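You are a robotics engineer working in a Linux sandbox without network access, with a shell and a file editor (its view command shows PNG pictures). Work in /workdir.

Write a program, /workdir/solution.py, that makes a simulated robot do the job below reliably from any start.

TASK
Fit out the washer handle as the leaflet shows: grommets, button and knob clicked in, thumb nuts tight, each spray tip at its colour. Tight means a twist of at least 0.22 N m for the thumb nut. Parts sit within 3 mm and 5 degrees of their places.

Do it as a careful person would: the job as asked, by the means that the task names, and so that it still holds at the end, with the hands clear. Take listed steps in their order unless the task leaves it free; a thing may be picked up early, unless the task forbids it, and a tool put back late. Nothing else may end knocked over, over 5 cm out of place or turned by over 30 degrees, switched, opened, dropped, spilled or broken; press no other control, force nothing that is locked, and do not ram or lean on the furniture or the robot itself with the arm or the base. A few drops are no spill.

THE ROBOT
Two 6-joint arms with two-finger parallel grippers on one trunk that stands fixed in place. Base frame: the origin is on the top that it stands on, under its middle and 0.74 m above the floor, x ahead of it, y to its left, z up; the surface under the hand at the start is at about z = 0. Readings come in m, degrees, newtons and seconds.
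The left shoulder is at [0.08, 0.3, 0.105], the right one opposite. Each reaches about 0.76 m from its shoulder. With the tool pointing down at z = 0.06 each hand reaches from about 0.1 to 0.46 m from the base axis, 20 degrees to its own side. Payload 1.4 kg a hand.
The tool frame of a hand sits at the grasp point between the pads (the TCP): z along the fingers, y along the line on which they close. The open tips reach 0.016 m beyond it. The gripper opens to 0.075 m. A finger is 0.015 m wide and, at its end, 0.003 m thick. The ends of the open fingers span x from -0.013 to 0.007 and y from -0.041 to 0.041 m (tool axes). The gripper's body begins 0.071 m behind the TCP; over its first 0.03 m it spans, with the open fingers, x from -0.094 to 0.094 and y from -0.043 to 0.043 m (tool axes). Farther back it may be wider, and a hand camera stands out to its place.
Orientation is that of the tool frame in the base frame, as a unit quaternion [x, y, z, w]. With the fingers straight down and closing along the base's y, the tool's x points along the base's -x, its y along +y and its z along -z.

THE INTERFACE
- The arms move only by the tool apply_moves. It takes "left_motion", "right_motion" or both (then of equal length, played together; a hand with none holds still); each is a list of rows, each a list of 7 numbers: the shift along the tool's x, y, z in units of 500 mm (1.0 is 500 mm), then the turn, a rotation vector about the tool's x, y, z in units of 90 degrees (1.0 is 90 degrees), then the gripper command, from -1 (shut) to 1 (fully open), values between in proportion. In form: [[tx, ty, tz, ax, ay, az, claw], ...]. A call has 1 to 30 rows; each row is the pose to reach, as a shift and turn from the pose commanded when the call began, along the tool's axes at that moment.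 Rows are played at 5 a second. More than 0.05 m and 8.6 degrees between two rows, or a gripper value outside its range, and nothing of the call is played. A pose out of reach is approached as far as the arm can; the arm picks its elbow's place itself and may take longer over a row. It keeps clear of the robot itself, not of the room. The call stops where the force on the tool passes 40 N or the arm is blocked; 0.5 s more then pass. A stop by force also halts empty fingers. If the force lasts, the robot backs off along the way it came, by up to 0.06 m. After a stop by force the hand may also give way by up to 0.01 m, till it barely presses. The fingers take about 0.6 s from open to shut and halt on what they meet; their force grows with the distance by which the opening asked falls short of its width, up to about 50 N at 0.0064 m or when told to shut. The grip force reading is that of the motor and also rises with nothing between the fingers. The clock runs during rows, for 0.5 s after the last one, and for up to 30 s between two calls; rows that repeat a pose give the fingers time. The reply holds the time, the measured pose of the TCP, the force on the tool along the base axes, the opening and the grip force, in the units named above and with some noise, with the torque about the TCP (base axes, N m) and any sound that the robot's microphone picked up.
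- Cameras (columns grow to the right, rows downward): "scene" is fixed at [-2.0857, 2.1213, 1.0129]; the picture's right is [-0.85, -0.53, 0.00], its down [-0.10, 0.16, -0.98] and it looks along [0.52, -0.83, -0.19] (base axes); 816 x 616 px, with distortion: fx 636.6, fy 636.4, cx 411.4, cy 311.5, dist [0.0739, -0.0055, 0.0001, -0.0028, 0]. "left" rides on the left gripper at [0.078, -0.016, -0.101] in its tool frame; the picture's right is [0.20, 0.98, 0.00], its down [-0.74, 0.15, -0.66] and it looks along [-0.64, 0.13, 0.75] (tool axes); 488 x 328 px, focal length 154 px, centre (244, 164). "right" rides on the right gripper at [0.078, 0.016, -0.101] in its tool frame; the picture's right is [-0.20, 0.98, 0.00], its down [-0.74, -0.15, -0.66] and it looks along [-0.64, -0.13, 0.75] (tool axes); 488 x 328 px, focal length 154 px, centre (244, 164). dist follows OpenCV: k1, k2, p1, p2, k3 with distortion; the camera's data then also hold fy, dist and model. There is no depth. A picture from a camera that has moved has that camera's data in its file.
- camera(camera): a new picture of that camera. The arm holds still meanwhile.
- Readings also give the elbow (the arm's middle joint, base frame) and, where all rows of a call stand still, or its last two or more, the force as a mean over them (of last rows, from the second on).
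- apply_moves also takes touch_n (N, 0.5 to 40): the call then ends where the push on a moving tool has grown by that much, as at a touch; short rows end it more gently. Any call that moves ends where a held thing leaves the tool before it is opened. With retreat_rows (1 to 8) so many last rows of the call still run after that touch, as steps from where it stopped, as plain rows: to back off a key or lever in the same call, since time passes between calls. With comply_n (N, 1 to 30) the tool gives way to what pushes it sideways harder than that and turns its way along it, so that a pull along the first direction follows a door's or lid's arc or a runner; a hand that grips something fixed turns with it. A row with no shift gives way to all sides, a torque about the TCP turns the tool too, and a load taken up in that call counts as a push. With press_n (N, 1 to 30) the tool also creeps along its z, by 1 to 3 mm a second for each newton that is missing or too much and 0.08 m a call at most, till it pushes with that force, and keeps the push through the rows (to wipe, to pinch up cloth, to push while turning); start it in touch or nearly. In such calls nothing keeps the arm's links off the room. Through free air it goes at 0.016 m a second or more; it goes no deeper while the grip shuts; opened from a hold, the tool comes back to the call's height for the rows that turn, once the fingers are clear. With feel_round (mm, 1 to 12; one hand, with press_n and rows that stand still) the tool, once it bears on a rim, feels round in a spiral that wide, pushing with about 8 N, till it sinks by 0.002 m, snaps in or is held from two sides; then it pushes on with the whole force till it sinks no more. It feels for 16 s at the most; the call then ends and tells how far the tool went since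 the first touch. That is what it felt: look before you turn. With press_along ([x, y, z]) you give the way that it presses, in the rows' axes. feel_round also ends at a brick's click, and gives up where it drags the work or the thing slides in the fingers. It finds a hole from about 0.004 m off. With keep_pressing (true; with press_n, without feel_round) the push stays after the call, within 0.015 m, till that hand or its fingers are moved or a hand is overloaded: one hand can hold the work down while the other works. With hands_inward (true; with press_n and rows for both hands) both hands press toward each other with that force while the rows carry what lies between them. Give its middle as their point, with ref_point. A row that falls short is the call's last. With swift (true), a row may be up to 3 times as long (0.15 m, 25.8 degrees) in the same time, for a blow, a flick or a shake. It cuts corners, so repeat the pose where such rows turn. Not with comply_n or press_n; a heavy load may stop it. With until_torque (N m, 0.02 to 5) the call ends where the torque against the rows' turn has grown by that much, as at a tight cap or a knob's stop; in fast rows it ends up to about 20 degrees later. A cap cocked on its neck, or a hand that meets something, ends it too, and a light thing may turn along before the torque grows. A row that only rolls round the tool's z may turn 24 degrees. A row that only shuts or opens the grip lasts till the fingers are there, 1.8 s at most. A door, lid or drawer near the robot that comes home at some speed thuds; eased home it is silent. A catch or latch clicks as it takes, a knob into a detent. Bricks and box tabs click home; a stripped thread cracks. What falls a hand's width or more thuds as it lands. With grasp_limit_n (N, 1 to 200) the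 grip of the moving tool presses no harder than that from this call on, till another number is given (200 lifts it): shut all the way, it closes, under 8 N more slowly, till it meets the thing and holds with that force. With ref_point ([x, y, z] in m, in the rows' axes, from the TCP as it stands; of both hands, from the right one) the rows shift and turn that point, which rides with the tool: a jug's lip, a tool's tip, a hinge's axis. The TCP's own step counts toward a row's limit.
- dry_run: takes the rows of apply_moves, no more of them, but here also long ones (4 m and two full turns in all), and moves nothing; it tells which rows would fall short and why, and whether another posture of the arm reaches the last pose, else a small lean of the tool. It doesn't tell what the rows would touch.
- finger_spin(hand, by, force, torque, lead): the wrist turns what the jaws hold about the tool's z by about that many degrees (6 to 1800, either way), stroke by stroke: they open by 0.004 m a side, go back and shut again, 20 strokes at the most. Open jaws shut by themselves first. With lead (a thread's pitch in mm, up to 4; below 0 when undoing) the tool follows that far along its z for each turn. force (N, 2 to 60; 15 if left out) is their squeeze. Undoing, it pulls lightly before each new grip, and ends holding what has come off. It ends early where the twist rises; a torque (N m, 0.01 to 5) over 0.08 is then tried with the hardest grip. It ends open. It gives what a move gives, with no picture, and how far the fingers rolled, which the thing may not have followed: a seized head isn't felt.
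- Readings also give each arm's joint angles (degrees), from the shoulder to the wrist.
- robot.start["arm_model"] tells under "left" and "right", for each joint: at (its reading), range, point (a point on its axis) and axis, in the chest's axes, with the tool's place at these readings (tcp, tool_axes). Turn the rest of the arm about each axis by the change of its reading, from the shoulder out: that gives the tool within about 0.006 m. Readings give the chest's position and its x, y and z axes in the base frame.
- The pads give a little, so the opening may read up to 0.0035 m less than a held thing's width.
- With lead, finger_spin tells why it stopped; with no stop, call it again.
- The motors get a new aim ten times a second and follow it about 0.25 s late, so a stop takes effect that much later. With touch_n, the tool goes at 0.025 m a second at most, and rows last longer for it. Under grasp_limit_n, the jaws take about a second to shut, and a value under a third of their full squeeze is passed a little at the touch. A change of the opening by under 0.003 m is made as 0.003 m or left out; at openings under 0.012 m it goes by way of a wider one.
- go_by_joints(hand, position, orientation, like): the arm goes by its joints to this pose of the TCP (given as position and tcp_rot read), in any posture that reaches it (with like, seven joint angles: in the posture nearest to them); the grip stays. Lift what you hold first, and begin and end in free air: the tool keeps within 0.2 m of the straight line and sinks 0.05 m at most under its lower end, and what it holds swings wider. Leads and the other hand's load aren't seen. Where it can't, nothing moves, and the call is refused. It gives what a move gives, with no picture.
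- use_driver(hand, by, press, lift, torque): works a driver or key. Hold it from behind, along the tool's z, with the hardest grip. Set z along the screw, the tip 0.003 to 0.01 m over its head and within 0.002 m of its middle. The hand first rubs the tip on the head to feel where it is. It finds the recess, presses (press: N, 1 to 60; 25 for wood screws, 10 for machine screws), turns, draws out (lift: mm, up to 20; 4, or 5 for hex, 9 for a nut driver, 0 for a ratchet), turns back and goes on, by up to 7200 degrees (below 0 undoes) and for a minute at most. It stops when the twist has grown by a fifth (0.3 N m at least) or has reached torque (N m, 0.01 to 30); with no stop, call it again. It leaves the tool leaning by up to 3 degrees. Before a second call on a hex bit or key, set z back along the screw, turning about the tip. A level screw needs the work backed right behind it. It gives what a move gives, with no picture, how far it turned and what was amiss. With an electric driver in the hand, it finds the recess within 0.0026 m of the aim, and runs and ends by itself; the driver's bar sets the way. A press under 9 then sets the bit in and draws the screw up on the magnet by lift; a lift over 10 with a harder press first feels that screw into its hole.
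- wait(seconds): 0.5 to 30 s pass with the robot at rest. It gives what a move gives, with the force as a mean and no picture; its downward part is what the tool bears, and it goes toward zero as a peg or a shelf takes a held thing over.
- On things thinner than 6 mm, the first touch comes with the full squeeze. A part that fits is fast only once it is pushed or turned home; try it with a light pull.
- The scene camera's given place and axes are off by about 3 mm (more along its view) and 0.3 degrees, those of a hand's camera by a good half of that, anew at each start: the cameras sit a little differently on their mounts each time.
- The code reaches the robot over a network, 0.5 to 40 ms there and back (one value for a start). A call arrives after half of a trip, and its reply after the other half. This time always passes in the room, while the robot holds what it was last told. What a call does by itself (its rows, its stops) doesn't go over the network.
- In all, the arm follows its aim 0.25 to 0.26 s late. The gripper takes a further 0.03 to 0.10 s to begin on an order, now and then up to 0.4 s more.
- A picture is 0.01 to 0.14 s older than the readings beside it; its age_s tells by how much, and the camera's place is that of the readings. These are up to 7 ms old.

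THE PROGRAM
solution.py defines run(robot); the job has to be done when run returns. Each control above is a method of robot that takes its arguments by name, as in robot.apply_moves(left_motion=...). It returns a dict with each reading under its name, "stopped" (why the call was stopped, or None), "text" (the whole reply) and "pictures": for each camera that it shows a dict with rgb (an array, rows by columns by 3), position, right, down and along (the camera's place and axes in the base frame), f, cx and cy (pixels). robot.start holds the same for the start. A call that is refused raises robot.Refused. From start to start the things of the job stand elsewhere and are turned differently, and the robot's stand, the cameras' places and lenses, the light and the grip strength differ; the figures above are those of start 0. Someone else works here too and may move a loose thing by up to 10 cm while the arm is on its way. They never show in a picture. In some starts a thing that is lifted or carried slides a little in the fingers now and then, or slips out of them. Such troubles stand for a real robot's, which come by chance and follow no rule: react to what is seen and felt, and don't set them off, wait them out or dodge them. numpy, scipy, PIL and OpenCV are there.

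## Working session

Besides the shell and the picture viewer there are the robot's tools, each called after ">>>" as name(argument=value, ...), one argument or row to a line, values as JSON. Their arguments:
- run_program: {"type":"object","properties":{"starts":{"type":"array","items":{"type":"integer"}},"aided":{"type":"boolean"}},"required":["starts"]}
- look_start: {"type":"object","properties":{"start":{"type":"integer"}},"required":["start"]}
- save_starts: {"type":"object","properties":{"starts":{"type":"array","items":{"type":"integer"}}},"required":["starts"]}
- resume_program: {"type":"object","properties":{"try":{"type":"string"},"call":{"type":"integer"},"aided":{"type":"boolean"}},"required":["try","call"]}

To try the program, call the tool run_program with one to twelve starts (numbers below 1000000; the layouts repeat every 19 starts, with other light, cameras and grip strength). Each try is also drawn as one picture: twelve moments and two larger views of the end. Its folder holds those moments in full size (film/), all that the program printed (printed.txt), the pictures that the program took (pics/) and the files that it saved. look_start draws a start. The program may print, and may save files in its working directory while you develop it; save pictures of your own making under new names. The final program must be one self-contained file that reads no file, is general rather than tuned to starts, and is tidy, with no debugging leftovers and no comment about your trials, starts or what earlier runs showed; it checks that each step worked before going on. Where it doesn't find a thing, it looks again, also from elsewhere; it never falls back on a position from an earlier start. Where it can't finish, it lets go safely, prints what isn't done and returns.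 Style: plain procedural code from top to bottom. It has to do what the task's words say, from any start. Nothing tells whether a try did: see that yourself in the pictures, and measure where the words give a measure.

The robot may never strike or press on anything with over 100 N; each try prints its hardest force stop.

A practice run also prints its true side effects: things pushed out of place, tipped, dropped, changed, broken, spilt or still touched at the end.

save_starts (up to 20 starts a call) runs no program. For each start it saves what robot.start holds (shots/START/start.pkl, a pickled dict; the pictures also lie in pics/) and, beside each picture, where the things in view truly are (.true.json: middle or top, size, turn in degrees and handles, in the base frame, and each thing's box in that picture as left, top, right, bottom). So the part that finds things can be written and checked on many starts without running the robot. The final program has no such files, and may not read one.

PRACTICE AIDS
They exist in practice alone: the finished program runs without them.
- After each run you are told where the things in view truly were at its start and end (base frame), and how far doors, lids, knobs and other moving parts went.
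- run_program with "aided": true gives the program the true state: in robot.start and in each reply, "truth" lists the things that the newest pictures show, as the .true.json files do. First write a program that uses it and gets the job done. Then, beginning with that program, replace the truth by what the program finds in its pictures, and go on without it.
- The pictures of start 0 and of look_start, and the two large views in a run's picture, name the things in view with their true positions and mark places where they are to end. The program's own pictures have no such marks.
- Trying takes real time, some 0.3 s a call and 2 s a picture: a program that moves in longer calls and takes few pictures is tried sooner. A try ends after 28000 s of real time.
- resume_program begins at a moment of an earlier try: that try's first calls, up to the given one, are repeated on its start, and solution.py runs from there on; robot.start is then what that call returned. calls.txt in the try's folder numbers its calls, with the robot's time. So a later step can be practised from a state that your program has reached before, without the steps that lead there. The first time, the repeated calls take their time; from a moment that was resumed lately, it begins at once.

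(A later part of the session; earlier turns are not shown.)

```bash
cd /workdir; cat src/p7_work.py
```

```text
# ---------------------------------------------------------------- keeping track of the loose parts

# Regions of the bench, each as x from, x to, y from, y to.
BESIDE_HANDLE = [(-0.23, 0.25, 0.2, 0.53), (-0.23, 0.25, -0.51, -0.2)]
ROUND_HANDLE = [(-0.25, 0.22, -0.2, 0.2)]
OUTSKIRTS = [(-0.33, 0.33, 0.53, 0.66), (-0.33, 0.2, -0.66, -0.51), (-0.33, -0.23, -0.53, 0.53), (0.25, 0.33, 0.2, 0.53)]


def lose(part):
    part.last, part.pose, part.fitted = middle_of(part), None, False


def refit(part, views):
    """Fit a loose part to new pictures, starting from where it was."""
    spread = STANDING if tilt_of(part.pose) < 3 * DEG else LYING * [0.6, 0.6, 0.4, 0.4, 0.4, 0.5]
    return fit_part(views, part.kind, part.pose, spread, FIXTURE + others_of(part))


def take_stock(regions):
    """Look over some regions, forget the parts that are gone from their places and find the missing ones."""
    first = len(job.views) * (job.left.white is not None)
    job.unexplored = [box(*region, 0, 0.075) for region in regions]
    for region in regions:
        survey(spots_in(region[:2], region[2:]))
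    job.unexplored, views = [], job.views[first:]
    if job.left.white is None:
        balance_colours(views)
    for part in job.parts:
        near = part.pose is not None and not part.fitted and views_of(middle_of(part), part.kind.radius, views)
        if near and not in_seat(part):
            fit = refit(part, near)
            if fit.seen > 30 and fit.share < 0.3:
                lose(part)
    find_parts(views, regions)
    note("stock", len(views), "missing", [part.kind.name for part in job.parts if part.pose is None], end=True)


def search_near(place):
    x, y = np.clip(place[:2], [-0.2, -0.55], [0.15, 0.55])
    take_stock([(x - 0.125, x + 0.125, y - 0.125, y + 0.125)])


def close_views(place, radius):
    """Two pictures of a place from close by and from different sides."""
    targets, views = place + circle(0, 0, 0, radius, 1)[::2, :3], []

    def merit(arm, poses, seen):
        ways = unit((poses @ arm.mount)[:, :3, 3] - place)
        apart = [norm(ways - unit(view.pose[:3, 3] - place)) / 0.8 for view in views]
        return seen.mean(1) * (seen > 0).mean(1) * np.min(apart + [np.ones(len(ways))], 0)

    for _ in range(4):
        view = len(views) < 2 and look_from(*best_view(job.arms, targets, merit, (0.12, 0.2))[1:])
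        views += [view] if view else []
    return views


def examine(part):
    """Make sure from close by how a loose part lies."""
    place, kind = middle_of(part), part.kind
    views, covers = close_views(place, kind.radius), FIXTURE + others_of(part)
    part.sure = True
    if views:
        fits = [identify(views, [kind], place, 0.012, covers, 0.8)] + [refit(part, views)] * (kind is not KNOB)
        fit = max(filter(None, fits), key=lambda fit: fit.rank, default=None)
        note("examine", kind.name, *(["%.2f" % fit.share, middle_of(fit) * 1e3, "t%.0f" % (tilt_of(fit.pose) / DEG)] if fit else []), view=views[-1], tag="exam", fit=fit and (kind.name, fit.pose), end=True)
        if fit and fit.share > 0.42:
            part.pose = fit.pose
        else:
            lose(part)


# ---------------------------------------------------------------- picking up and setting down

RUBBER_SQUEEZE, FULL_SQUEEZE = 9, 200


def held_pose(arm):
    return tool_pose(arm) @ arm.grip


def see_in_hand(arm):
    """Take a picture and measure how the held part sits between the pads. Gives whether it is there."""
    if arm.held is None:
        return False
    kind, view = arm.held.kind, look(arm)
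    paint_maps(view)
    own = Record(**{**vars(view), "pose": camera_mount(arm)})
    spread = np.r_[0.002, 0.0006, 0.0015, 1.5 * DEG, 3 * DEG, 1.5 * DEG]
    fits = [fit_part([own], kind, arm.grip, spread, [])]
    for pitch, slide in itertools.product((0, -12, 12, -26, 26), (0, 0.005, -0.004)) if fits[0].share < 0.55 else []:
        slip = frame([0, 0, 0.011 + slide], rot_y(pitch * DEG)) @ frame([0, 0, -0.011])
        fits.append(fit_part([own], kind, slip @ arm.grip, spread * 1.5, []))
        fits[-1].rank -= 0.08
    fit = max(fits, key=lambda fit: fit.rank)
    note("hand %.2f" % fit.share, (middle_of(fit) - apply(arm.grip, kind.middle)) * 1e3, "%.0f" % (norm(step_between(arm.grip, fit.pose)[3:]) / DEG))
    if fit.share > 0.35:
        arm.grip = fit.pose
    note(view=view, tag="hand", fit=(kind.name, view.pose @ inverse(own.pose) @ arm.grip))
    return fit.share > 0.35


def shut(arm, squeeze):
    play(arm, [arm.q] * 2, 0.0, grasp_limit_n=squeeze)
    if squeeze < FULL_SQUEEZE:
        set_grip(arm, 0.0, 4)


def back_off(arm, rise=0.04):
    return move_straight(arm, shifted(tool_pose(arm), rise * UP))


def let_go(arm):
    arm.held = None
    play(arm, [arm.q] * 2)
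    set_grip(arm, arm.width + SPARE_WIDTH + 0.002)
    back_off(arm)


def pick_up(part, move):
    """Look at a part once more from close by, grip it and lift it. Gives whether it is in the hand."""
    arm, kind = move.arm, part.kind
    arm.failures.append(move.tool)
    if not use(arm) or not travel(arm, shifted(move.tool, 0.04 * UP), move.width + SPARE_WIDTH + 0.003):
        note("NO WAY to pick")
        return False
    view = look(arm)
    fit = refit(part, [view])
    note("pick", kind.name, arm.name, "%.1f" % move.cost, "lean%.0f" % (np.arccos(-move.tool[2, 2]) / DEG), "%.2f" % fit.share, (middle_of(fit) - middle_of(part)) * 1e3, view=view, tag="pick", fit=(kind.name, fit.pose))
    if fit.share < 0.4 and fit.seen > 20:
        part.sure = False
        examine(part)
        return False
    turned = fit.pose[:3, :3] @ part.pose[:3, :3].T if kind.turns else aligning(part.pose[:3, 2], fit.pose[:3, 2])
    tool = frame(middle_of(fit), turned) @ frame(-middle_of(part)) @ move.tool
    part.pose = fit.pose
    if move_straight(arm, tool):
        settle(arm, tool)
    miss = step_between(tool, tool_pose(arm))[:3]
    note("e", miss * 1e3)
    if norm(miss) < 0.004:
        grip = inverse(tool_pose(arm)) @ tool @ move.grip
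        arm.grip = shifted(grip, [0, (apply(move.grip, kind.centre) - apply(grip, kind.centre))[1], 0])
        shut(arm, RUBBER_SQUEEZE if kind is GROMMET else FULL_SQUEEZE)
        note("w%.1f" % (arm.width * 1e3))
    if norm(miss) >= 0.004 or abs(arm.width - move.width) > 0.007:
        set_grip(arm, move.width + SPARE_WIDTH)
        back_off(arm)
        part.sure = False
        return False
    arm.held, part.origin, part.pose = part, part.pose, None
    back_off(arm, 0.045)
    if see_in_hand(arm):
        arm.failures.pop()
        return True
    if arm.held:
        move_straight(arm, tool)
        let_go(arm)
        part.pose, part.sure = part.origin, False
    return False


def lower(arm, point, height):
    """Bring a point of the tool to a height with the shoulder alone, so that nothing else slips."""
    return adjust(arm, touchdown(arm, point, height)[0] - arm.q)


def enter(arm, seat, depth):
    """Line the held part up over its hole or post and lower it until it has entered."""
    entry, keyed = shifted(seat, depth * UP), arm.held.kind.turns == 1
    if not travel(arm, poses_of(arm, [over(arm, entry @ inverse(arm.grip), 0.01)])[0]):
        note("NO WAY to enter")
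        return False
    for attempt in range(9):
        if not see_in_hand(arm):
            return False
        aim = shifted(entry, rot_z(2.4 * attempt) @ [0.0005 * np.sqrt(attempt), 0, 0])
        off = settle(arm, aim @ inverse(arm.grip), arm.grip[:3, 3], 0.007, 0.0003, 0.003, 2 * DEG, 0.5 * DEG * keyed, 8)
        if off < 0.002:
            lower(arm, arm.grip[:3, 3], entry[2, 3] - 0.007)
            see_in_hand(arm)
            note("enter %.1f" % (off * 1e3), (held_pose(arm)[:3, 3] - entry[:3, 3]) * 1e3, "tilt%.1f" % (tilt_of(held_pose(arm)) / DEG))
            if arm.held and held_pose(arm)[2, 3] < entry[2, 3] - 0.002:
                return True
            lower(arm, arm.grip[:3, 3], entry[2, 3] + 0.008)
    return False


def set_down(arm, options):
    """Let the held part go in the handiest of some stopovers. Gives whether that worked."""
    part = arm.held
    poses = np.array([turns_at(part.kind, option.pose) for option in options])
    costs = reach_table(arm, part, shifted_up(poses.reshape(-1, 4, 4), 0.002), False)[1].reshape(poses.shape[:2])
    k, n = np.unravel_index(np.argmin(costs + [[option.cost] for option in options]), costs.shape)
    option, pose = options[k], poses[k, n]
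    note("down", option.state, "t%.0f" % (tilt_of(pose) / DEG), "%.1f" % costs[k, n])
    if not np.isfinite(costs[k, n]):
        return False
    if option.depth:
        there = enter(arm, pose, option.depth)
    else:
        there = travel(arm, shifted(pose, 0.025 * UP) @ inverse(arm.grip))
        see_in_hand(arm)
    if not there or not arm.held:
        arm.failures.append(pose @ inverse(arm.grip))
        return False
    move_straight(arm, shifted(pose, 0.001 * UP) @ inverse(arm.grip), 0.008)
    if held_pose(arm)[2, 3] > pose[2, 3] + 0.0015:
        lower(arm, arm.grip[:3, 3], pose[2, 3])
    let_go(arm)
    part.pose, part.sure = option.rest @ inverse(option.pose) @ pose, option.cost == 0 and tilt_of(pose) < DEG
    return True


def put_aside(arm):
    """Free the hand of its part: at a stopover, or else where the part came from."""
    for attempt in range(4):
        if arm.held:
            origin = shifted(arm.held.origin, 0.002 * UP)
            back = [Record(pose=T, rest=T, depth=0.0, cost=8.0, state=None) for T in pick_poses(arm.held.kind, origin)]
            set_down(arm, [option for option in stopovers(arm.held, origin) if option.rest[2, 2] > -0.9] + back)


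# ---------------------------------------------------------------- fitting

CLICKING = [GROMMET, BUTTON, KNOB]
NUT_TRAVEL, THREAD_PITCH, TIGHT_TWIST = 0.006, 0.001, 0.38


def entry_depth(part):
    """How far a part still has to sink when it first meets its hole or its post."""
    kind = part.kind
    if kind.turns == 1 or kind is NUT:
        return PANEL_Z + 0.021 - part.seat[2, 3]
    return 0.012 if kind is KNOB else 0.016 if kind in TIPS else PANEL_Z - part.seat[2, 3]


def in_seat(part):
    """Whether a part stands in its hole or on its post, if not yet all the way down."""
    off = part.pose[:3, 3] - part.seat[:3, 3]
    turned = part.kind.turns == 1 and part.pose[0, 0] < np.cos(5 * DEG)
    return norm(off[:2]) < 0.003 and off[2] < entry_depth(part) - 0.0015 and tilt_of(part.pose) < 9 * DEG and not turned


def see_in_seat(part, views):
    """Fit a part to pictures of its seat. Gives how far above the seat it is, or None if it isn't in it."""
    spread, covers = np.r_[0.0007, 0.0007, 0.003, 2 * DEG, 2 * DEG, 15 * DEG], FIXTURE + others_of(part)
    starts = [shifted(part.seat, rise * UP) for rise in np.arange(0, entry_depth(part), 0.005)]
    starts += [start @ frame([0, 0, 0], rot_z(30 * DEG)) for start in starts if part.kind is NUT]
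    fit = max((fit_part(views, part.kind, start, spread, covers) for start in starts), key=lambda fit: fit.share)
    note("seen %.2f" % fit.share, (fit.pose[:3, 3] - part.seat[:3, 3]) * 1e3, "t%.0f" % (tilt_of(fit.pose) / DEG), view=views[-1], tag="done", fit=(part.kind.name, fit.pose))
    if fit.share < 0.3 or not in_seat(Record(kind=part.kind, pose=fit.pose, seat=part.seat)):
        return None
    part.pose = fit.pose
    return fit.pose[2, 3] - part.seat[2, 3]


def check_seat(part, views):
    """As see_in_seat, but with a second look from elsewhere unless the part shows to be all the way down."""
    rise = see_in_seat(part, views) if views else None
    if rise is None or rise > 0.0018 and part.kind is not NUT:
        views = close_views(apply(part.seat, part.kind.middle), part.kind.radius)
        rise = see_in_seat(part, views) if views else None
    return rise


def snapped():
    return [word for word in job.heard if word in ("snap", "pop")][-1:] == ["snap"]


def press(arm, tool, point, forces):
    """Push down harder and harder until something snaps home, then ease off."""
    for force in forces:
        if snapped() or not play(arm, [pushing(arm, tool, force, point)] * 2):
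            break
        note("%d:%.1f" % (force, (tool_pose(arm)[2, 3] - tool[2, 3]) * 1e3), *job.heard)
    play(arm, [joints_for(arm, tool)] * 2)


def insert(arm):
    """Put the held part into its seat, press it and let it go. Gives whether it went in."""
    part, kind = arm.held, arm.held.kind
    costs = seat_costs(arm, part, False)
    seat = seat_poses(part)[costs.argmin()]
    if not np.isfinite(costs.min()) or not enter(arm, seat, entry_depth(part)):
        arm.failures.append(seat @ inverse(arm.grip))
        note("NOT ENTERED %.1f" % costs.min())
        return False
    seat = shifted(seat, (NUT_TRAVEL if kind is NUT else 0.002 if kind is GROMMET else 0) * UP)
    forces = (4, 8, 12, 16, 20) if kind in (BUTTON, KNOB) else (4, 8) if kind in TIPS else (4,)
    for twist in np.array([0, 1.5, -1.5, 3, -3, 5, -5]) * DEG:
        tool = seat @ frame([0, 0, 0], rot_z(twist)) @ inverse(arm.grip)
        if twist:
            move_straight(arm, shifted(tool, 0.013 * UP), 0.004)
            settle(arm, shifted(tool, 0.013 * UP), arm.grip[:3, 3], across=0.001, height=0.003, yaw=0.4 * DEG)
        move_straight(arm, tool, 0.004)
        press(arm, tool, apply(held_pose(arm), kind.centre), forces)
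        if kind.turns != 1 or not see_in_hand(arm) or apply(held_pose(arm), [0.03, 0, 0])[2] < seat[2, 3] + 0.004:
            break
    part.pose, part.last = seat, None
    let_go(arm)
    return True


def push_home(part):
    """Press a part down in its seat with the fingertips."""
    top, rise = apply(part.seat, part.kind.height * UP), max(part.pose[2, 3] - part.seat[2, 3], 0)
    turns = [tool_axes(heading * DEG, pitch * DEG) for heading in range(0, 360, 15) for pitch in (-12, 0, 12, 24, 36)]
    tools = np.array([frame(top + 0.008 * UP - axes @ [0.0005, 0, 0.008], axes) for axes in turns])
    width = 0.015 if part.kind is GROMMET else 0.004
    costs = np.array([tool_costs(arm, tools, np.full(len(tools), width - SPARE_WIDTH), surroundings(arm, part), True)
                      + arm.parked for arm in job.arms])
    side, k = np.unravel_index(costs.argmin(), costs.shape)
    arm, tool = job.arms[side], tools[k]
    arm.failures.append(tool)
    if np.isfinite(costs.min()) and use(arm) and travel(arm, shifted(tool, (0.014 + rise) * UP), width):
        look(arm)
        if settle(arm, tool, (0, 0, FINGER_END), 0.01 + rise, 0.0008, 0.004) < 0.003:
            lower(arm, (0, 0, 0), tool[2, 3])
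            note("push")
            press(arm, tool, top, (5, 9, 13, 17, 22, 27, 32) if part.kind in CLICKING else (4, 8, 12))
        back_off(arm)
    if snapped():
        arm.failures.pop()


# ---------------------------------------------------------------- turning a thumb nut

NUT_OPENING = 0.046


def turning_tool(part, heading, rise):
    """The tool on a nut, leaning so that the wrist stands over the stud and the fingers clear the bracket."""
    axes = tool_axes(heading, np.arctan2(*-HAND_LINK[::2]))
    return frame(part.seat[:3, 3] + (rise + 0.012) * UP - axes @ [0, 0, 0.011], axes)


def plan_strokes(part):
    """The arm, the heading at which each stroke begins and the stroke's length, a multiple of the nut's lobes."""
    headings, plans = np.arange(0, -480, -10) * DEG, []
    tools = np.array([turning_tool(part, heading, 0.0) for heading in headings])
    for arm in job.arms:
        solids = surroundings(arm, part)
        costs = tool_costs(arm, tools, np.full(len(tools), NUT_OPENING - SPARE_WIDTH), solids, True) + arm.parked
        costs[room(arm, tools, NUT_OPENING, solids, tips=0.006) < 0.006] = np.inf
        plans += [(costs[k:k + count + 1].max() + 18 / count, arm, headings[k], count * 10 * DEG)
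                  for k in range(36) for count in (6, 12)]
    return min(plans, key=lambda plan: plan[0])


def twist_of(arm):
    """The clockwise twist that the wrist puts on what it holds, from how far it trails its aim."""
    return (-step_between(chain(arm.side, arm.q)[2], chain(arm.side, arm.aim)[2])[5] - 0.9 * DEG) * STIFFNESS[5]


def stroke(arm, part, heading, length, rise):
    """Turn the held nut clockwise, in smaller steps once it bites. Gives the twist, or None if the arm was stopped."""
    angle, twists = 0.0, [0.0, 0.0]
    while angle < length - 1e-6 and min(twists[-2:]) < TIGHT_TWIST:
        step = min(20 * DEG if twists[-1] < 0.14 else 4 * DEG, length - angle)
        angles = np.linspace(angle, angle + step, 2 + int(step / (7 * DEG)))[1:]
        if not follow(arm, [turning_tool(part, heading - a, rise) for a in angles]):
            return None
        angle, twists = angle + step, twists + [twist_of(arm)]
    note("%.2f" % twists[-1])
    return min(twists[-2:])


def tighten(part):
    """Run a nut down its stud, stroke by stroke. Gives whether it came tight."""
    cost, arm, heading, length = plan_strokes(part)
    rise, twist = np.clip(part.pose[2, 3] - part.seat[2, 3], 0, NUT_TRAVEL), None
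    note("strokes", arm.name, "%.1f %.0f %.0f" % (cost, heading / DEG, length / DEG))
    start = turning_tool(part, heading, rise)
    if np.isfinite(cost) and use(arm) and travel(arm, shifted(start, 0.03 * UP), NUT_OPENING):
        look(arm)
        move_straight(arm, start)
        for count in range(int(9 * 2 * np.pi / length)):
            start = turning_tool(part, heading, rise)
            if settle(arm, start, across=0.003, height=0.003) > 0.005:
                break
            shut(arm, FULL_SQUEEZE)
            twist = stroke(arm, part, heading, length, rise) if arm.width > 0.026 else None
            play(arm, [arm.q] * 2, NUT_OPENING)
            if twist is None or twist >= TIGHT_TWIST:
                break
            if count % 3 == 2:
                look(arm)
            rise = max(rise - THREAD_PITCH * length / (2 * np.pi), 0)
            if not follow(arm, [turning_tool(part, heading - a, rise) for a in np.arange(length, -1e-6, -7.5 * DEG)]):
                break
        back_off(arm)
    if twist is None or twist < TIGHT_TWIST:
        arm.failures.append(turning_tool(part, heading - length / 2, 0.0))
        return False
    return True
```

```bash
cd /workdir; cat src/p8_run.py; echo ------; cat exp.sh; echo ------; cat dev/full.py; echo -----; cat dev/aid.py; echo -----; cat dev/harness.py; echo ----; cat dev/show.py
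```

```text
# ---------------------------------------------------------------- the job, step by step


def glance(part):
    """A picture of a part that has just been worked on, from where the hand stands."""
    return views_of(middle_of(part), part.kind.radius, [look(arm) for arm in job.arms if not arm.parked])


def fasten(part):
    """Make a part fast that stands in its seat, and check that it is."""
    kind = part.kind
    if kind is NUT:
        rise = check_seat(part, glance(part))
        fast = rise is not None and tighten(part)
    elif kind in CLICKING and not snapped():
        rise = see_in_seat(part, glance(part) or close_views(middle_of(part), kind.radius))
        if rise is not None or check_seat(part, []) is not None:
            push_home(part)
        fast = snapped() or part.pushed
        part.pushed = True
    else:
        fast = True
    rise = check_seat(part, glance(part))
    if rise is not None and rise > 0.002 and kind in SLIM:
        push_home(part)
        rise = check_seat(part, glance(part))
    part.fitted = fast and rise is not None and rise < 0.002 or kind in CLICKING and snapped()
    if part.fitted:
        part.pose = part.seat
    elif rise is None:
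        lose(part)
    elif kind.turns == 1:
        part.sure = False


def loose_like(part):
    """The loose parts whose places are known and that would do for this part's seat, the plainest first."""
    alike = [other for other in job.parts if other.kind is part.kind and not other.fitted and other.pose is not None
             and (other is part or not in_seat(other))]
    return sorted(alike, key=lambda other: (tilt_of(other.pose) > 3 * DEG) + norm(middle_of(other) - part.seat[:3, 3]))


def exchange(part, other):
    for name in ("pose", "last", "sure"):
        vars(part)[name], vars(other)[name] = vars(other)[name], vars(part)[name]


def choose_move(part):
    """Of like parts, take the one that is easiest to bring to this seat. Gives the plan for it."""
    best = None
    for other in loose_like(part):
        exchange(part, other)
        move = plan_move(part)
        exchange(part, other)
        if move and (best is None or move.cost < best[0].cost):
            best = move, other
        if best and best[0].cost < 4:
            break
    if best:
        exchange(part, best[1])
    return best and best[0]


def find_again(part):
    """Search for parts that went missing: near where they were, and for this one farther and farther round."""
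    for lost in job.parts:
        if lost.pose is None and lost.last is not None:
            place, lost.last = lost.last, None
            search_near(place)
    for regions in (BESIDE_HANDLE, ROUND_HANDLE, OUTSKIRTS, BESIDE_HANDLE + ROUND_HANDLE):
        if not loose_like(part):
            take_stock(regions)
    return bool(loose_like(part))


def carry(part, move):
    """Pick a part up and take it to its seat or to the next stopover."""
    arm = move.arm
    if pick_up(part, move):
        job.heard.clear()
        part.pushed = False
        if not (set_down(arm, move.stopovers) if move.stopovers else insert(arm)):
            put_aside(arm)


def bring_home(part):
    """Fit one part, whatever has become of it."""
    job.heard.clear()
    stuck = 0
    for attempt in range(20):
        note(end=True)
        if part.fitted or any(arm.held for arm in job.arms) or not find_again(part):
            return
        if part.pose is not None and in_seat(part) and stuck < 3:
            fasten(part)
            stuck += 1
            continue
        move = choose_move(part)
        if move is None:
            note("NO PLAN", part.kind.name)
            other = loose_like(part)[0]
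            if other.sure and attempt > 2:
                return
            search_near(middle_of(other)) if other.sure else examine(other)
        elif not part.sure:
            examine(part)
        elif part.kind is NUT and stuck:
            return
        else:
            stuck = 0
            carry(part, move)


def inspect():
    """Look the handle over once more and strike off the parts that are no longer in their places."""
    views = survey(spots_in((-0.08, 0.09), (-0.17, 0.18)), 1.6)
    for part in job.parts:
        if part.fitted and part.kind is not GROMMET:
            note(part.kind.name)
            rise = check_seat(part, views_of(middle_of(part), part.kind.radius, views))
            part.fitted = rise is not None and rise < 0.0025
            if rise is None:
                lose(part)
    note(end=True)


def ready_for(part):
    """Whether what lies under a part is in place."""
    return all(other.fitted for other in job.parts[:job.parts.index(part)] if norm((other.seat - part.seat)[:2, 3]) < 0.001)


def run(robot):
    if not begin(robot):
        print("Nothing is done: the handle was not found.")
        return
    take_stock(BESIDE_HANDLE)
    for _ in range(3):
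        for part in job.parts:
            if not part.fitted and ready_for(part):
                bring_home(part)
                note("==", part.kind.name, part.fitted, round(job.reply["clock"]), end=True)
        inspect()
        if all(part.fitted for part in job.parts):
            break
    for arm in job.arms:
        put_aside(arm)
        park(arm)
    missing = [part.kind.name for part in job.parts if not part.fitted]
    print("Not done: " + ", ".join(missing) + "." if missing else "All parts are fitted.")
------
#!/bin/bash
# exp.sh dev/eN.py : make solution.py run an experiment with the library
cat > /workdir/solution.py <<F
import sys; sys.path.insert(0,'/workdir/dev')
from harness import *
library(globals())
exec(compile(open('/workdir/dev/aid.py').read(),'aid.py','exec'))
exec(compile(open('/workdir/$1').read(),'$1','exec'))
def run(robot):
    r=Recorder(robot)
    try: experiment(r)
    except Exception as e: print('CRASH',repr(e),[(os.path.basename(f.filename),f.lineno,f.name) for f in traceback.extract_tb(e.__traceback__)[1:]])
    finally:
        r.dump(); pickle.dump([slim(v) for v in job.views],open('views.pkl','wb')); print('cpu',round(time.process_time()-r.cpu,1))
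F
------
_run=run
HEIGHTS={'grommet':.0459,'thumb nut':.063,'stop button':.048,'soap knob':.0555,'spray tip':.0548,'hose hook':.0737,'gun holder':.072,'tip cleaner':.0495}
def experiment(robot):
    try: _run(robot)
    finally: note(end=True)
    T=[]
    for L in robot.truths[::-1][:14]:
        for t in L:
            if t['name'] in PART_NAMES and not any(o['name']==t['name'] and norm(np.array(o['centre'])-t['centre'])<0.008 for o in T): T.append(dict(t,at=to_work(t['centre'])))
    bad=[]
    for p in job.parts:
        want=apply(p.seat,p.kind.middle); c=[t for t in T if t['name'] in p.kind.name]
        t=min(c,key=lambda t:norm(t['at']-want)) if c else None
        if t is None or norm(t['at']-want)>0.03: bad.append(p.kind.name+' unseen')
        elif norm((t['at']-want)[:2])>0.003 or abs((t['at']-want)[2])>0.002 or t['tilt']>3: bad.append('%s %s t%d'%(p.kind.name,((t['at']-want)*1e3).round(),t['tilt']))
    N=open('notes.txt').read()
    print('VERDICT',bad,{k:N.count(k) for k in ('pick ','enter ','NOT ENT','NO WAY','NO PLAN','STOP','stock','examine','thud','pop') if N.count(k)})
-----
_snapshot=snapshot
def snapshot(arm):
    n=len(job.robot.truths); v=_snapshot(arm); v.truth=job.robot.truths[-1] if len(job.robot.truths)>n else None
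    v.call=len(job.robot.log)-1; v.tag=getattr(job,'tag',''); v.tool=tool_pose(arm); v.mount=camera_mount(arm); v.handle=truth_raw('washer handle')[:1]; return v
def truth_raw(name):
    for t in job.robot.truths[::-1]:
        o=[x for x in t if x['name']==name]
        if o: return o
    return []
def to_work(p,h=None):
    h=h or truth_raw('washer handle')[0]
    return rot_z(-(h['yaw']+90)*DEG)@(np.array(p)-[h['centre'][0],h['centre'][1],0])+[0.024,0,0]
def truth(name):
    return [dict(t,at=to_work(t['centre'])) for t in truth_raw(name)]
PART_NAMES=('spray tip','hose hook','gun holder','tip cleaner','grommet','thumb nut','stop button','soap knob')
def all_truth():
    out=[]
    for T in job.robot.truths[::-1]:
        for t in T:
            if t['name'] in PART_NAMES and not any(o['name']==t['name'] and norm(np.array(o['centre'])-t['centre'])<0.008 for o in out): out.append(dict(t,at=to_work(t['centre'])))
    return out
LINE=[]
def note(*a,view=None,end=False,**k):
    if not hasattr(job,'robot'): return
    if view is not None: vars(view).update(k)
    LINE.extend(('['+' '.join('%.1f'%x for x in v)+']') if isinstance(v,np.ndarray) else str(v) for v in a)
    if end and LINE: open('notes.txt','a').write('#%d v%d '%(len(job.robot.log),len(job.views))+' '.join(LINE)+'\n'); LINE.clear()
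-----
import pickle, time, os, sys, traceback, numpy as np, cv2
np.set_printoptions(precision=4,suppress=True,linewidth=200)
class Recorder:
    """Logs calls and replies; keeps truth aside."""
    def __init__(s,robot):
        s.r=robot; s.Refused=robot.Refused; s.start=robot.start; s.log=[('start',{},s.pack(robot.start))]; s.truths=[]; s.note(robot.start); s.cpu=time.process_time()
    def note(s,r):
        t=r.get('truth')
        if t: s.truths.append(t['things'] if isinstance(t,dict) else t)
    def pack(s,r):
        r=dict(r)
        if r.get('pictures'): r['pictures']={k:dict(p,rgb=cv2.imencode('.png',p['rgb'])[1]) for k,p in r['pictures'].items()}
        return r
    def __getattr__(s,name):
        def f(**k):
            try: r=getattr(s.r,name)(**k)
            except s.Refused as e:
                s.log.append((name,k,{'refused':str(e)})); raise
            s.log.append((name,k,s.pack(r))); s.note(r); return r
        return f
    def dump(s): pickle.dump(s.log,open('log.pkl','wb'))
def unpack(r):
    r=dict(r)
    if r.get('pictures'): r['pictures']={k:dict(p,rgb=cv2.imdecode(p['rgb'],1)) for k,p in r['pictures'].items()}
    return r
class Replay:
    class Refused(Exception): pass
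    class End(BaseException): pass
    def __init__(s,run,stop=None):
        s.log=pickle.load(open(f'/workdir/runs/{run}/log.pkl','rb')); s.start=unpack(s.log[0][2]); s.i=0; s.stop=stop or len(s.log); s.truths=[]
        Recorder.note(s,s.start)
    def __getattr__(s,name):
        def f(**k):
            s.i+=1
            if s.i>=s.stop: raise s.End()
            n,k0,r=s.log[s.i]
            if n!=name: print('DIVERGED',s.i,n,name); raise s.End()
            if 'refused' in r: raise s.Refused(r['refused'])
            Recorder.note(s,r); return unpack(r)
        return f
def library(g):
    import glob
    for f in sorted(glob.glob('/workdir/src/p*.py')): exec(compile(open(f).read(),f,'exec'),g)
def slim(view):
    d={k:v for k,v in vars(view).items() if k not in('arm','image') and not k.startswith('_')}
    d['name']=view.arm.name; d['png']=cv2.imencode('.png',view.image.astype('u1'))[1]; d['free']=cv2.imencode('.png',view.free.astype('u1'))[1]; d.pop('maps',None)
    return d
def fat(d):
    from types import SimpleNamespace as R
    v=R(**d); v.image=cv2.imdecode(v.png,1).astype('f4'); v.free=cv2.imdecode(v.free,0)>0; v.arm=R(name=v.name,side=1 if v.name=='left' else -1); return v
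def load_views(run): return [fat(d) for d in pickle.load(open(f'/workdir/runs/{run}/views.pkl','rb'))]
def up(im): return np.ascontiguousarray(im[::-1,::-1,::-1]).astype('u1')
sys.path.insert(0,'/workdir')
from mont import mont
def overlay(v,P,k=2,col=(255,0,255),im=None):
    if im is None: im=cv2.resize(np.ascontiguousarray(v.image[...,::-1]).astype('u1'),None,fx=k,fy=k,interpolation=cv2.INTER_CUBIC)
    Q=(P[:,:3]-v.pose[:3,3])@v.pose[:3,:3]; Q=Q[Q[:,2]>0.01]; p=((Q[:,:2]/Q[:,2:]*v.f+v.centre+0.5)*k-0.5).round().astype(int)
    p=p[(p[:,0]>=0)&(p[:,0]<im.shape[1]-1)&(p[:,1]>=0)&(p[:,1]<im.shape[0]-1)]
    im[p[:,1],p[:,0]]=col
    if k>=2: im[p[:,1]+1,p[:,0]]=col; im[p[:,1],p[:,0]+1]=col
    return im
def flip(im): return im[::-1,::-1].copy()
def crop(v,c,half,n=200,gamma=0.7):
    z=c-v.pose[:3,3]; z=z/np.linalg.norm(z); x=np.cross(z,[0,0,1.]); x/=np.linalg.norm(x); y=np.cross(z,x); a=np.linspace(-half,half,n)
    Q=(c+a[None,:,None]*x+a[:,None,None]*y-v.pose[:3,3])@v.pose[:3,:3]; p=(Q[...,:2]/np.maximum(Q[...,2:],1e-3)*v.f+v.centre).astype('f4')
    im=np.clip(cv2.remap(v.image,p[...,0],p[...,1],cv2.INTER_CUBIC),0,255)
    im=(255*(im[...,::-1]/255)**gamma).astype('u1').copy()
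    def pix(P):
        d=P[:,:3]-v.pose[:3,3]; d=d*(np.linalg.norm(c-v.pose[:3,3])/(d@z))[:,None]
        return ((np.c_[d@x,d@y]+half)/(2*half)*(n-1)).round().astype(int)
    return im,pix
def dots(im,p,col=(255,0,255)):
    for x,y in p:
        if 0<=x<im.shape[1]-1 and 0<=y<im.shape[0]-1: im[y:y+2,x:x+2]=col
    return im
RUNS=['012_start0']+['013_start%d'%s for s in (1,4,6,7,8,10,13,14,16,17)]
----
from harness import *; library(globals())
KINDS={k.name:k for k in TIPS+[CLEANER,GROMMET,NUT,BUTTON,KNOB,HOOK,HOLDER]}
def tiles(run,tags,n=170,pick=None):
    ims=[];L=[]
    for i,v in enumerate(load_views(run)):
        if getattr(v,'fit',None) and v.tag in tags:
            k,T=KINDS[v.fit[0]],v.fit[1]; c=apply(T,k.middle); z=v.pose[:3,3]
            p,d=project(v,c); r=max(int((k.radius*1.25+0.012)*v.f/d),12); x,y=np.rint(p).astype(int); s=n/(2*r)
            M=np.array([[-s,0,n/2+s*x],[0,-s,n/2+s*y]],float); im=cv2.warpAffine(v.image,M,(n,n),flags=cv2.INTER_CUBIC); im=(255*(np.clip(im[...,::-1],0,255)/255)**0.7).astype('u1').copy()
            e,_=outline(v,k,T,FIXTURE); P=project(v,apply(T,e[::2,:3]))[0]@M[:,:2].T+M[:,2]; dots(im,(P-0.5).round().astype(int)); ims.append(im); L.append(f'{i} {v.tag}')
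    return ims,L
if __name__=='__main__':
    ims=[];L=[]
    for run in sys.argv[2:]: a,b=tiles(run,sys.argv[1].split(',')); ims+=a; L+=b
    mont(ims[:54],'/tmp/m.png',9,labels=L)
```

```bash
cd /workdir/runs; for d in 012* 013* 015* 016* 017* 018*; do f=$(ls -tr $d/pics 2>/dev/null | head -1); l=$(ls -t $d/pics 2>/dev/null| head -1); echo $d $(ls $d/pics | wc -l) $(date -r $d/pics/$f +%T) $(date -r $d/pics/$l +%T) $(tail -1 $d/calls.txt | cut -c1-60); done; du -sh /workdir/runs; df -h /workdir | tail -1; free -m
```

```text
012_start0 110 00:00:00 00:00:00 127 232.3 s camera
013_start1 102 00:00:00 00:00:00 116 205.0 s camera
013_start10 108 00:00:00 00:00:00 120 203.0 s camera
013_start13 106 00:00:00 00:00:00 115 205.2 s camera
013_start14 108 00:00:00 00:00:00 123 217.4 s camera
013_start16 96 00:00:00 00:00:00 120 221.9 s camera
013_start17 108 00:00:00 00:00:00 124 223.1 s camera
013_start4 108 00:00:00 00:00:00 123 220.3 s camera
013_start6 104 00:00:00 00:00:00 119 216.6 s camera
013_start7 108 00:00:00 00:00:00 125 219.9 s camera
013_start8 108 00:00:00 00:00:00 125 222.0 s camera
015_start1 84 00:00:00 00:00:00 174 237.8 s apply_moves
015_start17 104 00:00:00 00:00:00 229 310.2 s apply_moves
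015_start9 116 00:00:00 00:00:00 287 477.6 s camera
016_start3 50 00:00:00 00:00:00 81 138.8 s camera
016_start9 126 00:00:00 00:00:00 243 353.5 s apply_moves
017_start9 116 00:00:00 00:00:00 632 390.4 s camera
018_start3 808 00:00:00 00:00:00 2286 3195.1 s apply_moves
018_start5 1336 00:00:00 00:00:00 3620 5834.8 s apply_moves
018_start9 1302 00:00:00 00:00:00 3742 5238.2 s apply_moves
1.9G	/workdir/runs
/dev/vda        252G  3.5G   78G   5% /
               total        used        free      shared  buff/cache   available
Mem:            3984         334        3420          13         452        3650
Swap:              0           0           0
```

```bash
cd /workdir/runs; ls 018_start9; head -c 9000 018_start9/notes.txt
```

```text
calls.txt
film
film.png
log.pkl
notes.txt
pics
printed.txt
solution.py
views.pkl
#70 v25 stock 25 missing []
#81 v26 pick grommet left 3.6 lean24 0.91 [3.7 0.2 -0.1] e [-0.6 0.9 -0.4] w18.4
#86 v28 examine grommet 0.81 [6.5 -253.7 19.2] t0
#100 v29 pick grommet left 3.6 lean24 0.78 [0.2 0.0 -0.2] e [1.3 -2.0 -2.7] w18.7
#105 v31 examine grommet 0.84 [8.0 -252.9 19.4] t0
#115 v32 pick grommet left 3.7 lean24 0.83 [-0.1 -0.1 -0.3] e [-1.1 -0.4 -0.3] w18.7
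#126 v33 pick grommet left 3.2 lean24 0.80 [-0.7 0.0 -0.3] e [-0.7 -0.6 -0.9] w18.4
#130 v35 examine grommet 0.85 [-41.6 -260.8 19.0] t0
#140 v36 pick grommet left 3.3 lean24 0.91 [0.0 0.2 -0.1] e [0.2 -0.7 0.1] w19.1
#145 v38 examine grommet 0.80 [-41.7 -260.6 19.0] t0
#157 v39 pick grommet left 3.3 lean24 0.86 [0.9 0.0 -0.0] e [0.4 0.2 1.8] w18.7
#162 v41 examine grommet 0.82 [-41.4 -260.4 19.1] t0
#172 v42 pick grommet left 3.9 lean24 0.85 [-0.4 -0.2 -0.1] e [-0.8 0.5 -0.9] w18.4
#179 v44 examine grommet 0.91 [-40.6 -260.5 18.9] t0
#192 v45 pick grommet left 4.2 lean16 0.72 [1.3 -0.2 0.1] e [-0.1 -1.0 -0.4] w19.1
#196 v47 examine grommet 0.90 [-40.6 -260.2 19.1] t0
#210 v48 pick grommet left 3.8 lean16 0.73 [1.0 -0.5 -0.0] e [-0.5 -0.3 0.3] w19.1
#215 v50 examine grommet 0.89 [-40.1 -260.7 18.7] t1
#223 v51 pick grommet left 4.7 lean24 0.84 [-0.8 0.1 -0.1] e [-0.2 1.2 -1.2] w19.1
#232 v52 pick grommet right 4.8 lean0 0.77 [0.5 0.0 -0.4] e [-1.0 0.2 0.2] w19.1
#236 v54 examine grommet 0.91 [7.7 -252.9 18.9] t0
#236 v54 == grommet False 440
#246 v55 pick grommet right 4.9 lean32 0.75 [1.4 0.3 -0.7] e [0.3 0.0 -0.1] w19.1
#250 v57 examine grommet 0.89 [80.7 -286.9 18.7] t0
#261 v58 pick grommet right 5.0 lean32 0.88 [0.4 0.1 -0.3] e [0.9 -0.6 1.0] w19.1
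#269 v59 pick grommet right 5.0 lean32 0.90 [0.2 -0.3 -0.2] e [-0.2 -0.6 -1.1] w18.7
#273 v61 examine grommet 0.86 [-40.8 -260.4 18.9] t0
#282 v62 pick grommet right 5.0 lean32 0.88 [0.1 -0.0 -0.1] e [-0.5 -0.1 -0.1] w18.4
#287 v64 examine grommet 0.77 [163.6 -245.7 19.3] t0
#298 v65 pick grommet right 5.0 lean32 0.82 [0.2 -0.6 -0.2] e [-0.8 0.3 -0.5] w17.3
#302 v67 examine grommet 0.92 [8.1 -253.3 19.0] t0
#311 v68 pick grommet right 5.0 lean32 0.89 [-0.0 0.0 -0.1] e [-0.6 -0.5 0.0] w19.4
#315 v70 examine grommet 0.75 [164.2 -245.0 19.5] t0
#326 v71 pick grommet right 5.1 lean32 0.76 [0.3 -1.0 -0.6] e [-0.0 -1.1 -1.1] w18.7
#330 v73 examine grommet 0.89 [-40.4 -260.2 19.0] t0
#340 v74 pick grommet right 5.1 lean32 0.92 [-0.5 -0.1 -0.1] e [0.2 0.5 0.6] w18.7
#344 v76 examine grommet 0.88 [80.1 -287.0 19.0] t0
#353 v77 pick grommet right 5.0 lean32 0.83 [0.1 -0.1 -0.1] e [0.7 0.7 -0.6] w17.6
#357 v79 examine grommet 0.79 [79.8 -287.3 19.0] t0
#368 v80 pick grommet right 5.2 lean32 0.80 [0.3 -0.6 -0.1] e [0.2 0.3 0.1] w18.4
#372 v82 examine grommet 0.91 [79.6 -286.6 18.8] t0
#376 v84 examine grommet 0.88 [8.4 -253.2 18.8] t0
#376 v84 == grommet False 662
#387 v85 pick grommet right 3.4 lean24 0.92 [-0.1 -0.1 -0.1] e [-0.4 0.7 -0.7] w19.1
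#391 v87 examine grommet 0.84 [8.5 -251.8 19.1] t0
#402 v88 pick grommet right 3.6 lean24 0.80 [-0.2 -0.8 -0.1] e [-0.7 0.3 1.3] w18.7
#406 v90 examine grommet 0.89 [8.8 -250.3 18.9] t0
#416 v91 pick grommet right 3.7 lean16 0.72 [0.0 -0.2 -0.0] e [-0.1 -1.1 -0.4] w18.4
#420 v93 examine grommet 0.89 [8.4 -251.6 18.9] t0
#429 v94 pick grommet right 3.7 lean24 0.88 [0.1 -0.3 -0.3] e [-0.3 0.6 -0.4] w19.1
#433 v96 examine grommet 0.85 [8.9 -251.0 19.2] t0
#445 v97 pick grommet right 4.0 lean16 0.71 [0.0 -0.1 -0.2] e [0.4 -0.0 0.8] w19.1
#451 v99 examine grommet 0.88 [9.1 -250.4 18.8] t0
#458 v101 examine grommet 0.81 [166.0 -246.5 19.0] t0
#467 v102 pick grommet right 3.9 lean16 0.72 [-0.3 -0.9 -0.1] e [0.2 0.1 -1.0] w19.4
#472 v104 examine grommet 0.88 [9.1 -250.5 18.8] t0
#483 v105 pick grommet right 3.8 lean16 0.70 [-0.4 0.1 -0.1] e [0.3 0.5 -0.6] w18.7
#487 v107 examine grommet 0.87 [9.4 -250.5 18.8] t0
#499 v108 pick grommet right 3.8 lean24 0.84 [-0.0 0.7 -0.0] e [0.4 0.6 -0.2] w16.9
#510 v109 pick grommet right 3.7 lean24 0.88 [-0.7 0.7 -0.1] e [-0.2 -0.8 -0.8] w19.1
#515 v111 examine grommet 0.87 [166.0 -246.2 19.3] t0
#523 v112 pick grommet right 3.9 lean24 0.80 [0.3 1.0 -0.4] e [0.3 -0.5 -0.8] w18.7
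#527 v114 examine grommet 0.94 [-40.3 -260.6 18.9] t1
#527 v114 == grommet False 881
#531 v116 examine grommet 0.84 [9.6 -251.0 18.8] t0
#541 v117 pick grommet right 2.5 lean8 0.77 [0.0 0.0 -0.0] e [-0.2 0.4 0.9] w18.7
#546 v119 examine grommet 0.90 [9.2 -251.1 18.9] t0
#557 v120 pick grommet right 2.5 lean8 0.75 [0.3 0.1 -0.2] e [0.9 -0.7 0.9] w18.7
#561 v122 examine grommet 0.88 [9.8 -252.3 19.1] t0
#573 v123 pick grommet right 2.6 lean16 0.87 [0.3 -0.1 -0.3] e [1.0 0.3 -0.3] w18.7
#577 v125 examine grommet 0.87 [11.0 -252.3 19.1] t0
#588 v126 pick grommet right 2.8 lean8 0.73 [-0.0 0.2 0.2] e [0.6 0.0 -0.4] w18.4
#592 v128 examine grommet 0.85 [13.0 -252.8 19.1] t1
#603 v129 pick grommet right 3.1 lean16 0.83 [0.1 0.1 -0.1] e [0.0 -0.5 -1.0] w18.7
#607 v131 examine grommet 0.88 [13.6 -253.7 18.9] t0
#617 v132 pick grommet right 4.0 lean16 0.85 [0.2 -0.0 -0.3] e [1.0 0.3 0.9] w18.4
#621 v134 examine grommet 0.93 [12.4 -253.5 18.9] t0
#625 v136 examine grommet 0.80 [166.4 -245.6 19.3] t0
#635 v137 pick grommet right 2.9 lean8 0.76 [0.6 -0.4 -0.1] e [0.3 -0.1 -0.8] w19.8
#640 v139 examine grommet 0.79 [167.6 -245.9 19.1] t0
#665 v143 pick grommet right 2.1 lean17 0.86 [0.1 -0.2 -0.3] e [0.2 0.2 -0.8] w20.2 hand 0.54 [-1.4 0.7 2.3] 1 hand 0.63 [-0.4 -0.4 0.5] 1 hand 0.64 [-0.4 -0.6 -0.4] 2 enter 0.3 [0.4 1.5 -2.2] tilt3.3 4:-2.4
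#678 v146 seen 0.87 [-0.0 -0.3 1.7] t0 push 5:0.2 9:-0.9 13:-1.7 17:-4.9 snap seen 0.89 [0.1 0.0 0.1] t0
#678 v146 == grommet True 1086
#689 v147 pick grommet right 1.4 lean8 0.82 [0.1 -0.1 -0.1] e [0.3 0.2 -0.3] w19.1
#693 v149 examine grommet 0.88 [12.6 -253.5 18.8] t0
#704 v150 pick grommet right 2.1 lean8 0.80 [-0.2 -0.1 -0.1] e [-0.3 -0.4 -0.1] w19.1
#709 v152 examine grommet 0.85 [12.4 -253.1 18.9] t0
#722 v153 pick grommet right 2.4 lean0 0.78 [-0.0 -0.4 -0.0] e [-0.1 0.4 -1.4] w18.7
#727 v155 examine grommet 0.88 [12.2 -253.4 19.0] t0
#740 v156 pick grommet right 2.9 lean8 0.79 [-0.2 0.0 0.0] e [0.8 0.6 -1.4] w18.7
#744 v158 examine grommet 0.86 [13.2 -252.0 19.0] t0
#754 v159 pick grommet right 3.4 lean8 0.87 [-0.1 -0.2 -0.1] e [1.0 -0.1 -0.5] w18.7
#758 v161 examine grommet 0.86 [13.8 -252.5 18.9] t0
#769 v162 pick grommet right 3.7 lean8 0.86 [0.0 -0.1 -0.0] e [-0.3 -0.1 -0.9] w19.1
#773 v164 examine grommet 0.86 [13.7 -252.6 18.8] t0
#784 v165 pick grommet right 2.7 lean8 0.73 [0.1 -0.4 -0.1] e [-1.2 0.2 -0.4] w18.4
#789 v167 examine grommet 0.93 [12.4 -253.5 18.9] t1
#802 v168 pick grommet right 3.4 lean8 0.83 [0.0 0.0 -0.3] e [-0.2 0.1 -0.5] w18.7
#806 v170 examine grommet 0.88 [12.7 -253.7 18.8] t0
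#817 v171 pick grommet right 3.5 lean8 0.82 [0.5 -0.1 -0.4] e [0.1 0.4 0.4] w19.4
#830 v172 pick grommet right 1.9 lean8 0.84 [0.9 -0.1 -0.1] e [-0.1 -0.0 -1.5] w19.1
#834 v174 examine grommet 0.79 [167.5 -245.5 18.9] t0
#845 v175 pick grommet right 2.7 lean8 0.82 [0.9 -0.2 0.1] e [0.7 -0.7 0.2] w17.3 == grommet False 1317
#851 v177 examine stop button 0.71 [76.9 327.5 24.0] t0
#879 v181 pick stop button left 0.9 lean0 0.53 [-0.8 0.3 0.1] e [0.6 0.3 -1.1] w25.2 hand 0.69 [-0.6 0.0 0.1] 1 hand 0.66 [0.2 0.0 0.2] 1 hand 0.59 [-0.8 0.2 0.6] 0 enter 0.2 [0.5 0.1 -8.2] tilt1.3 4:-0.4 8:-0.8 12:-1.3 16:-1.6 20:-3.5
#889 v184 seen 0.49 [-0.2 -0.2 0.4] t0 push seen 0.46 [-0.1 -0.1 1.5] t0
#889 v184 == stop button True 1364
#893 v186 examine soap knob 0.92 [134.1 249.8 20.8] t0
#924 v190 pick soap knob left 1.0 lean0 0.88 [1.7 -0.6 -0.6] e [1.0 -0.1 -1.7] w28.1 hand 0.85 [-0.5 0.3 0.6] 1 hand 0.83 [0.5 -0.1 -0.9] 1 hand 0.86 [0.1 -0.0 -0.3] 0 enter 0.1 [0.4 0.0 -3.1] tilt0.8 4:1.3 8:0.3 12:-0.5 snap
#925 v191 seen 0.75 [0.5 -0.1 0.1] t1
#925 v191 == soap knob True 1405
#949 v196 pick hose hook left 0.7 lean1 0.91 [0.2 0.1 -0.6] e [0.9 -0.4 -0.7] w31.0 hand 0.93 [-0.4 -0.0 -0.6] 1 hand 0.89 [-0.1 -0.1 -0.3] 1 hand 0.81 [0.1 -0.1 0.1] 0 enter 0.1 [-0.9 0.0 -9.6] tilt1.1 4:-1.0 hand 0.88 [0.5 -0.0 -1.0] 1
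#950 v197 seen 0.84 [-0.6 -0.1 -0.8] t0
#950 v197 == hose hook True 1428
#977 v202 pick gun holder left 1.7 lean16 0.91 [1.0 -0.2 -0.4] e [-0.8 -0.3 0.3] w42.8 hand 0.89 [0.2 -0.0 -0.5] 0 hand 0.91 [0.0 0.1 -0.5] 1 hand 0.88 [0.0 0.1 0.0] 0 enter 0.0 [-0.4 0.9 -6.9] tilt0.7 4:-0.2 hand 0.75 [0.1 0.1 -0.1] 0
#978 v203 seen 0.80 [-0.5 0.7 -0.2] t0
#978 v203 == gun holder True 1458
#1007 v207 pick thumb nut left 0.7 lean0 0.88 [0.2 0.1 0.5] e [-0.4 0.8 0.7] w32.4 hand 0.85 [0.3 0.1 -0.7] 1 hand 0.75 [-0.0 0.1 -0.1] 0 hand 0.74 [-1.1 -0.0 0.4] 2 enter 0.3 [-0.3 -0.1 -6.6] tilt3.0 4:0.5
#1200 v216 seen 0.61 [0.5 0.3 5.3] t1 strokes left 2.4 -320 120 0.00 0.01 -0.05 -0.01 -0.03 0.05 -0.02 -0.01 -0.09 0.00 0.05 -0.05 -0.09 -0.03 -0.06 -0.07 -0.03 -0.00 0.57 seen 0.64 [-0.6 0.2 1.2] t1
#1200 v216 == thumb nut True 1771
#1228 v220 pick thumb nut left 0.9 lean8 0.89 [0.3 0.7 0.5] e [0.6 0.7 -0.6] w32.4 hand 0.77 [0.4 0.1 -1.1] 1 hand 0.74 [0.3 -0.0 -0.5] 0 hand 0.7
```

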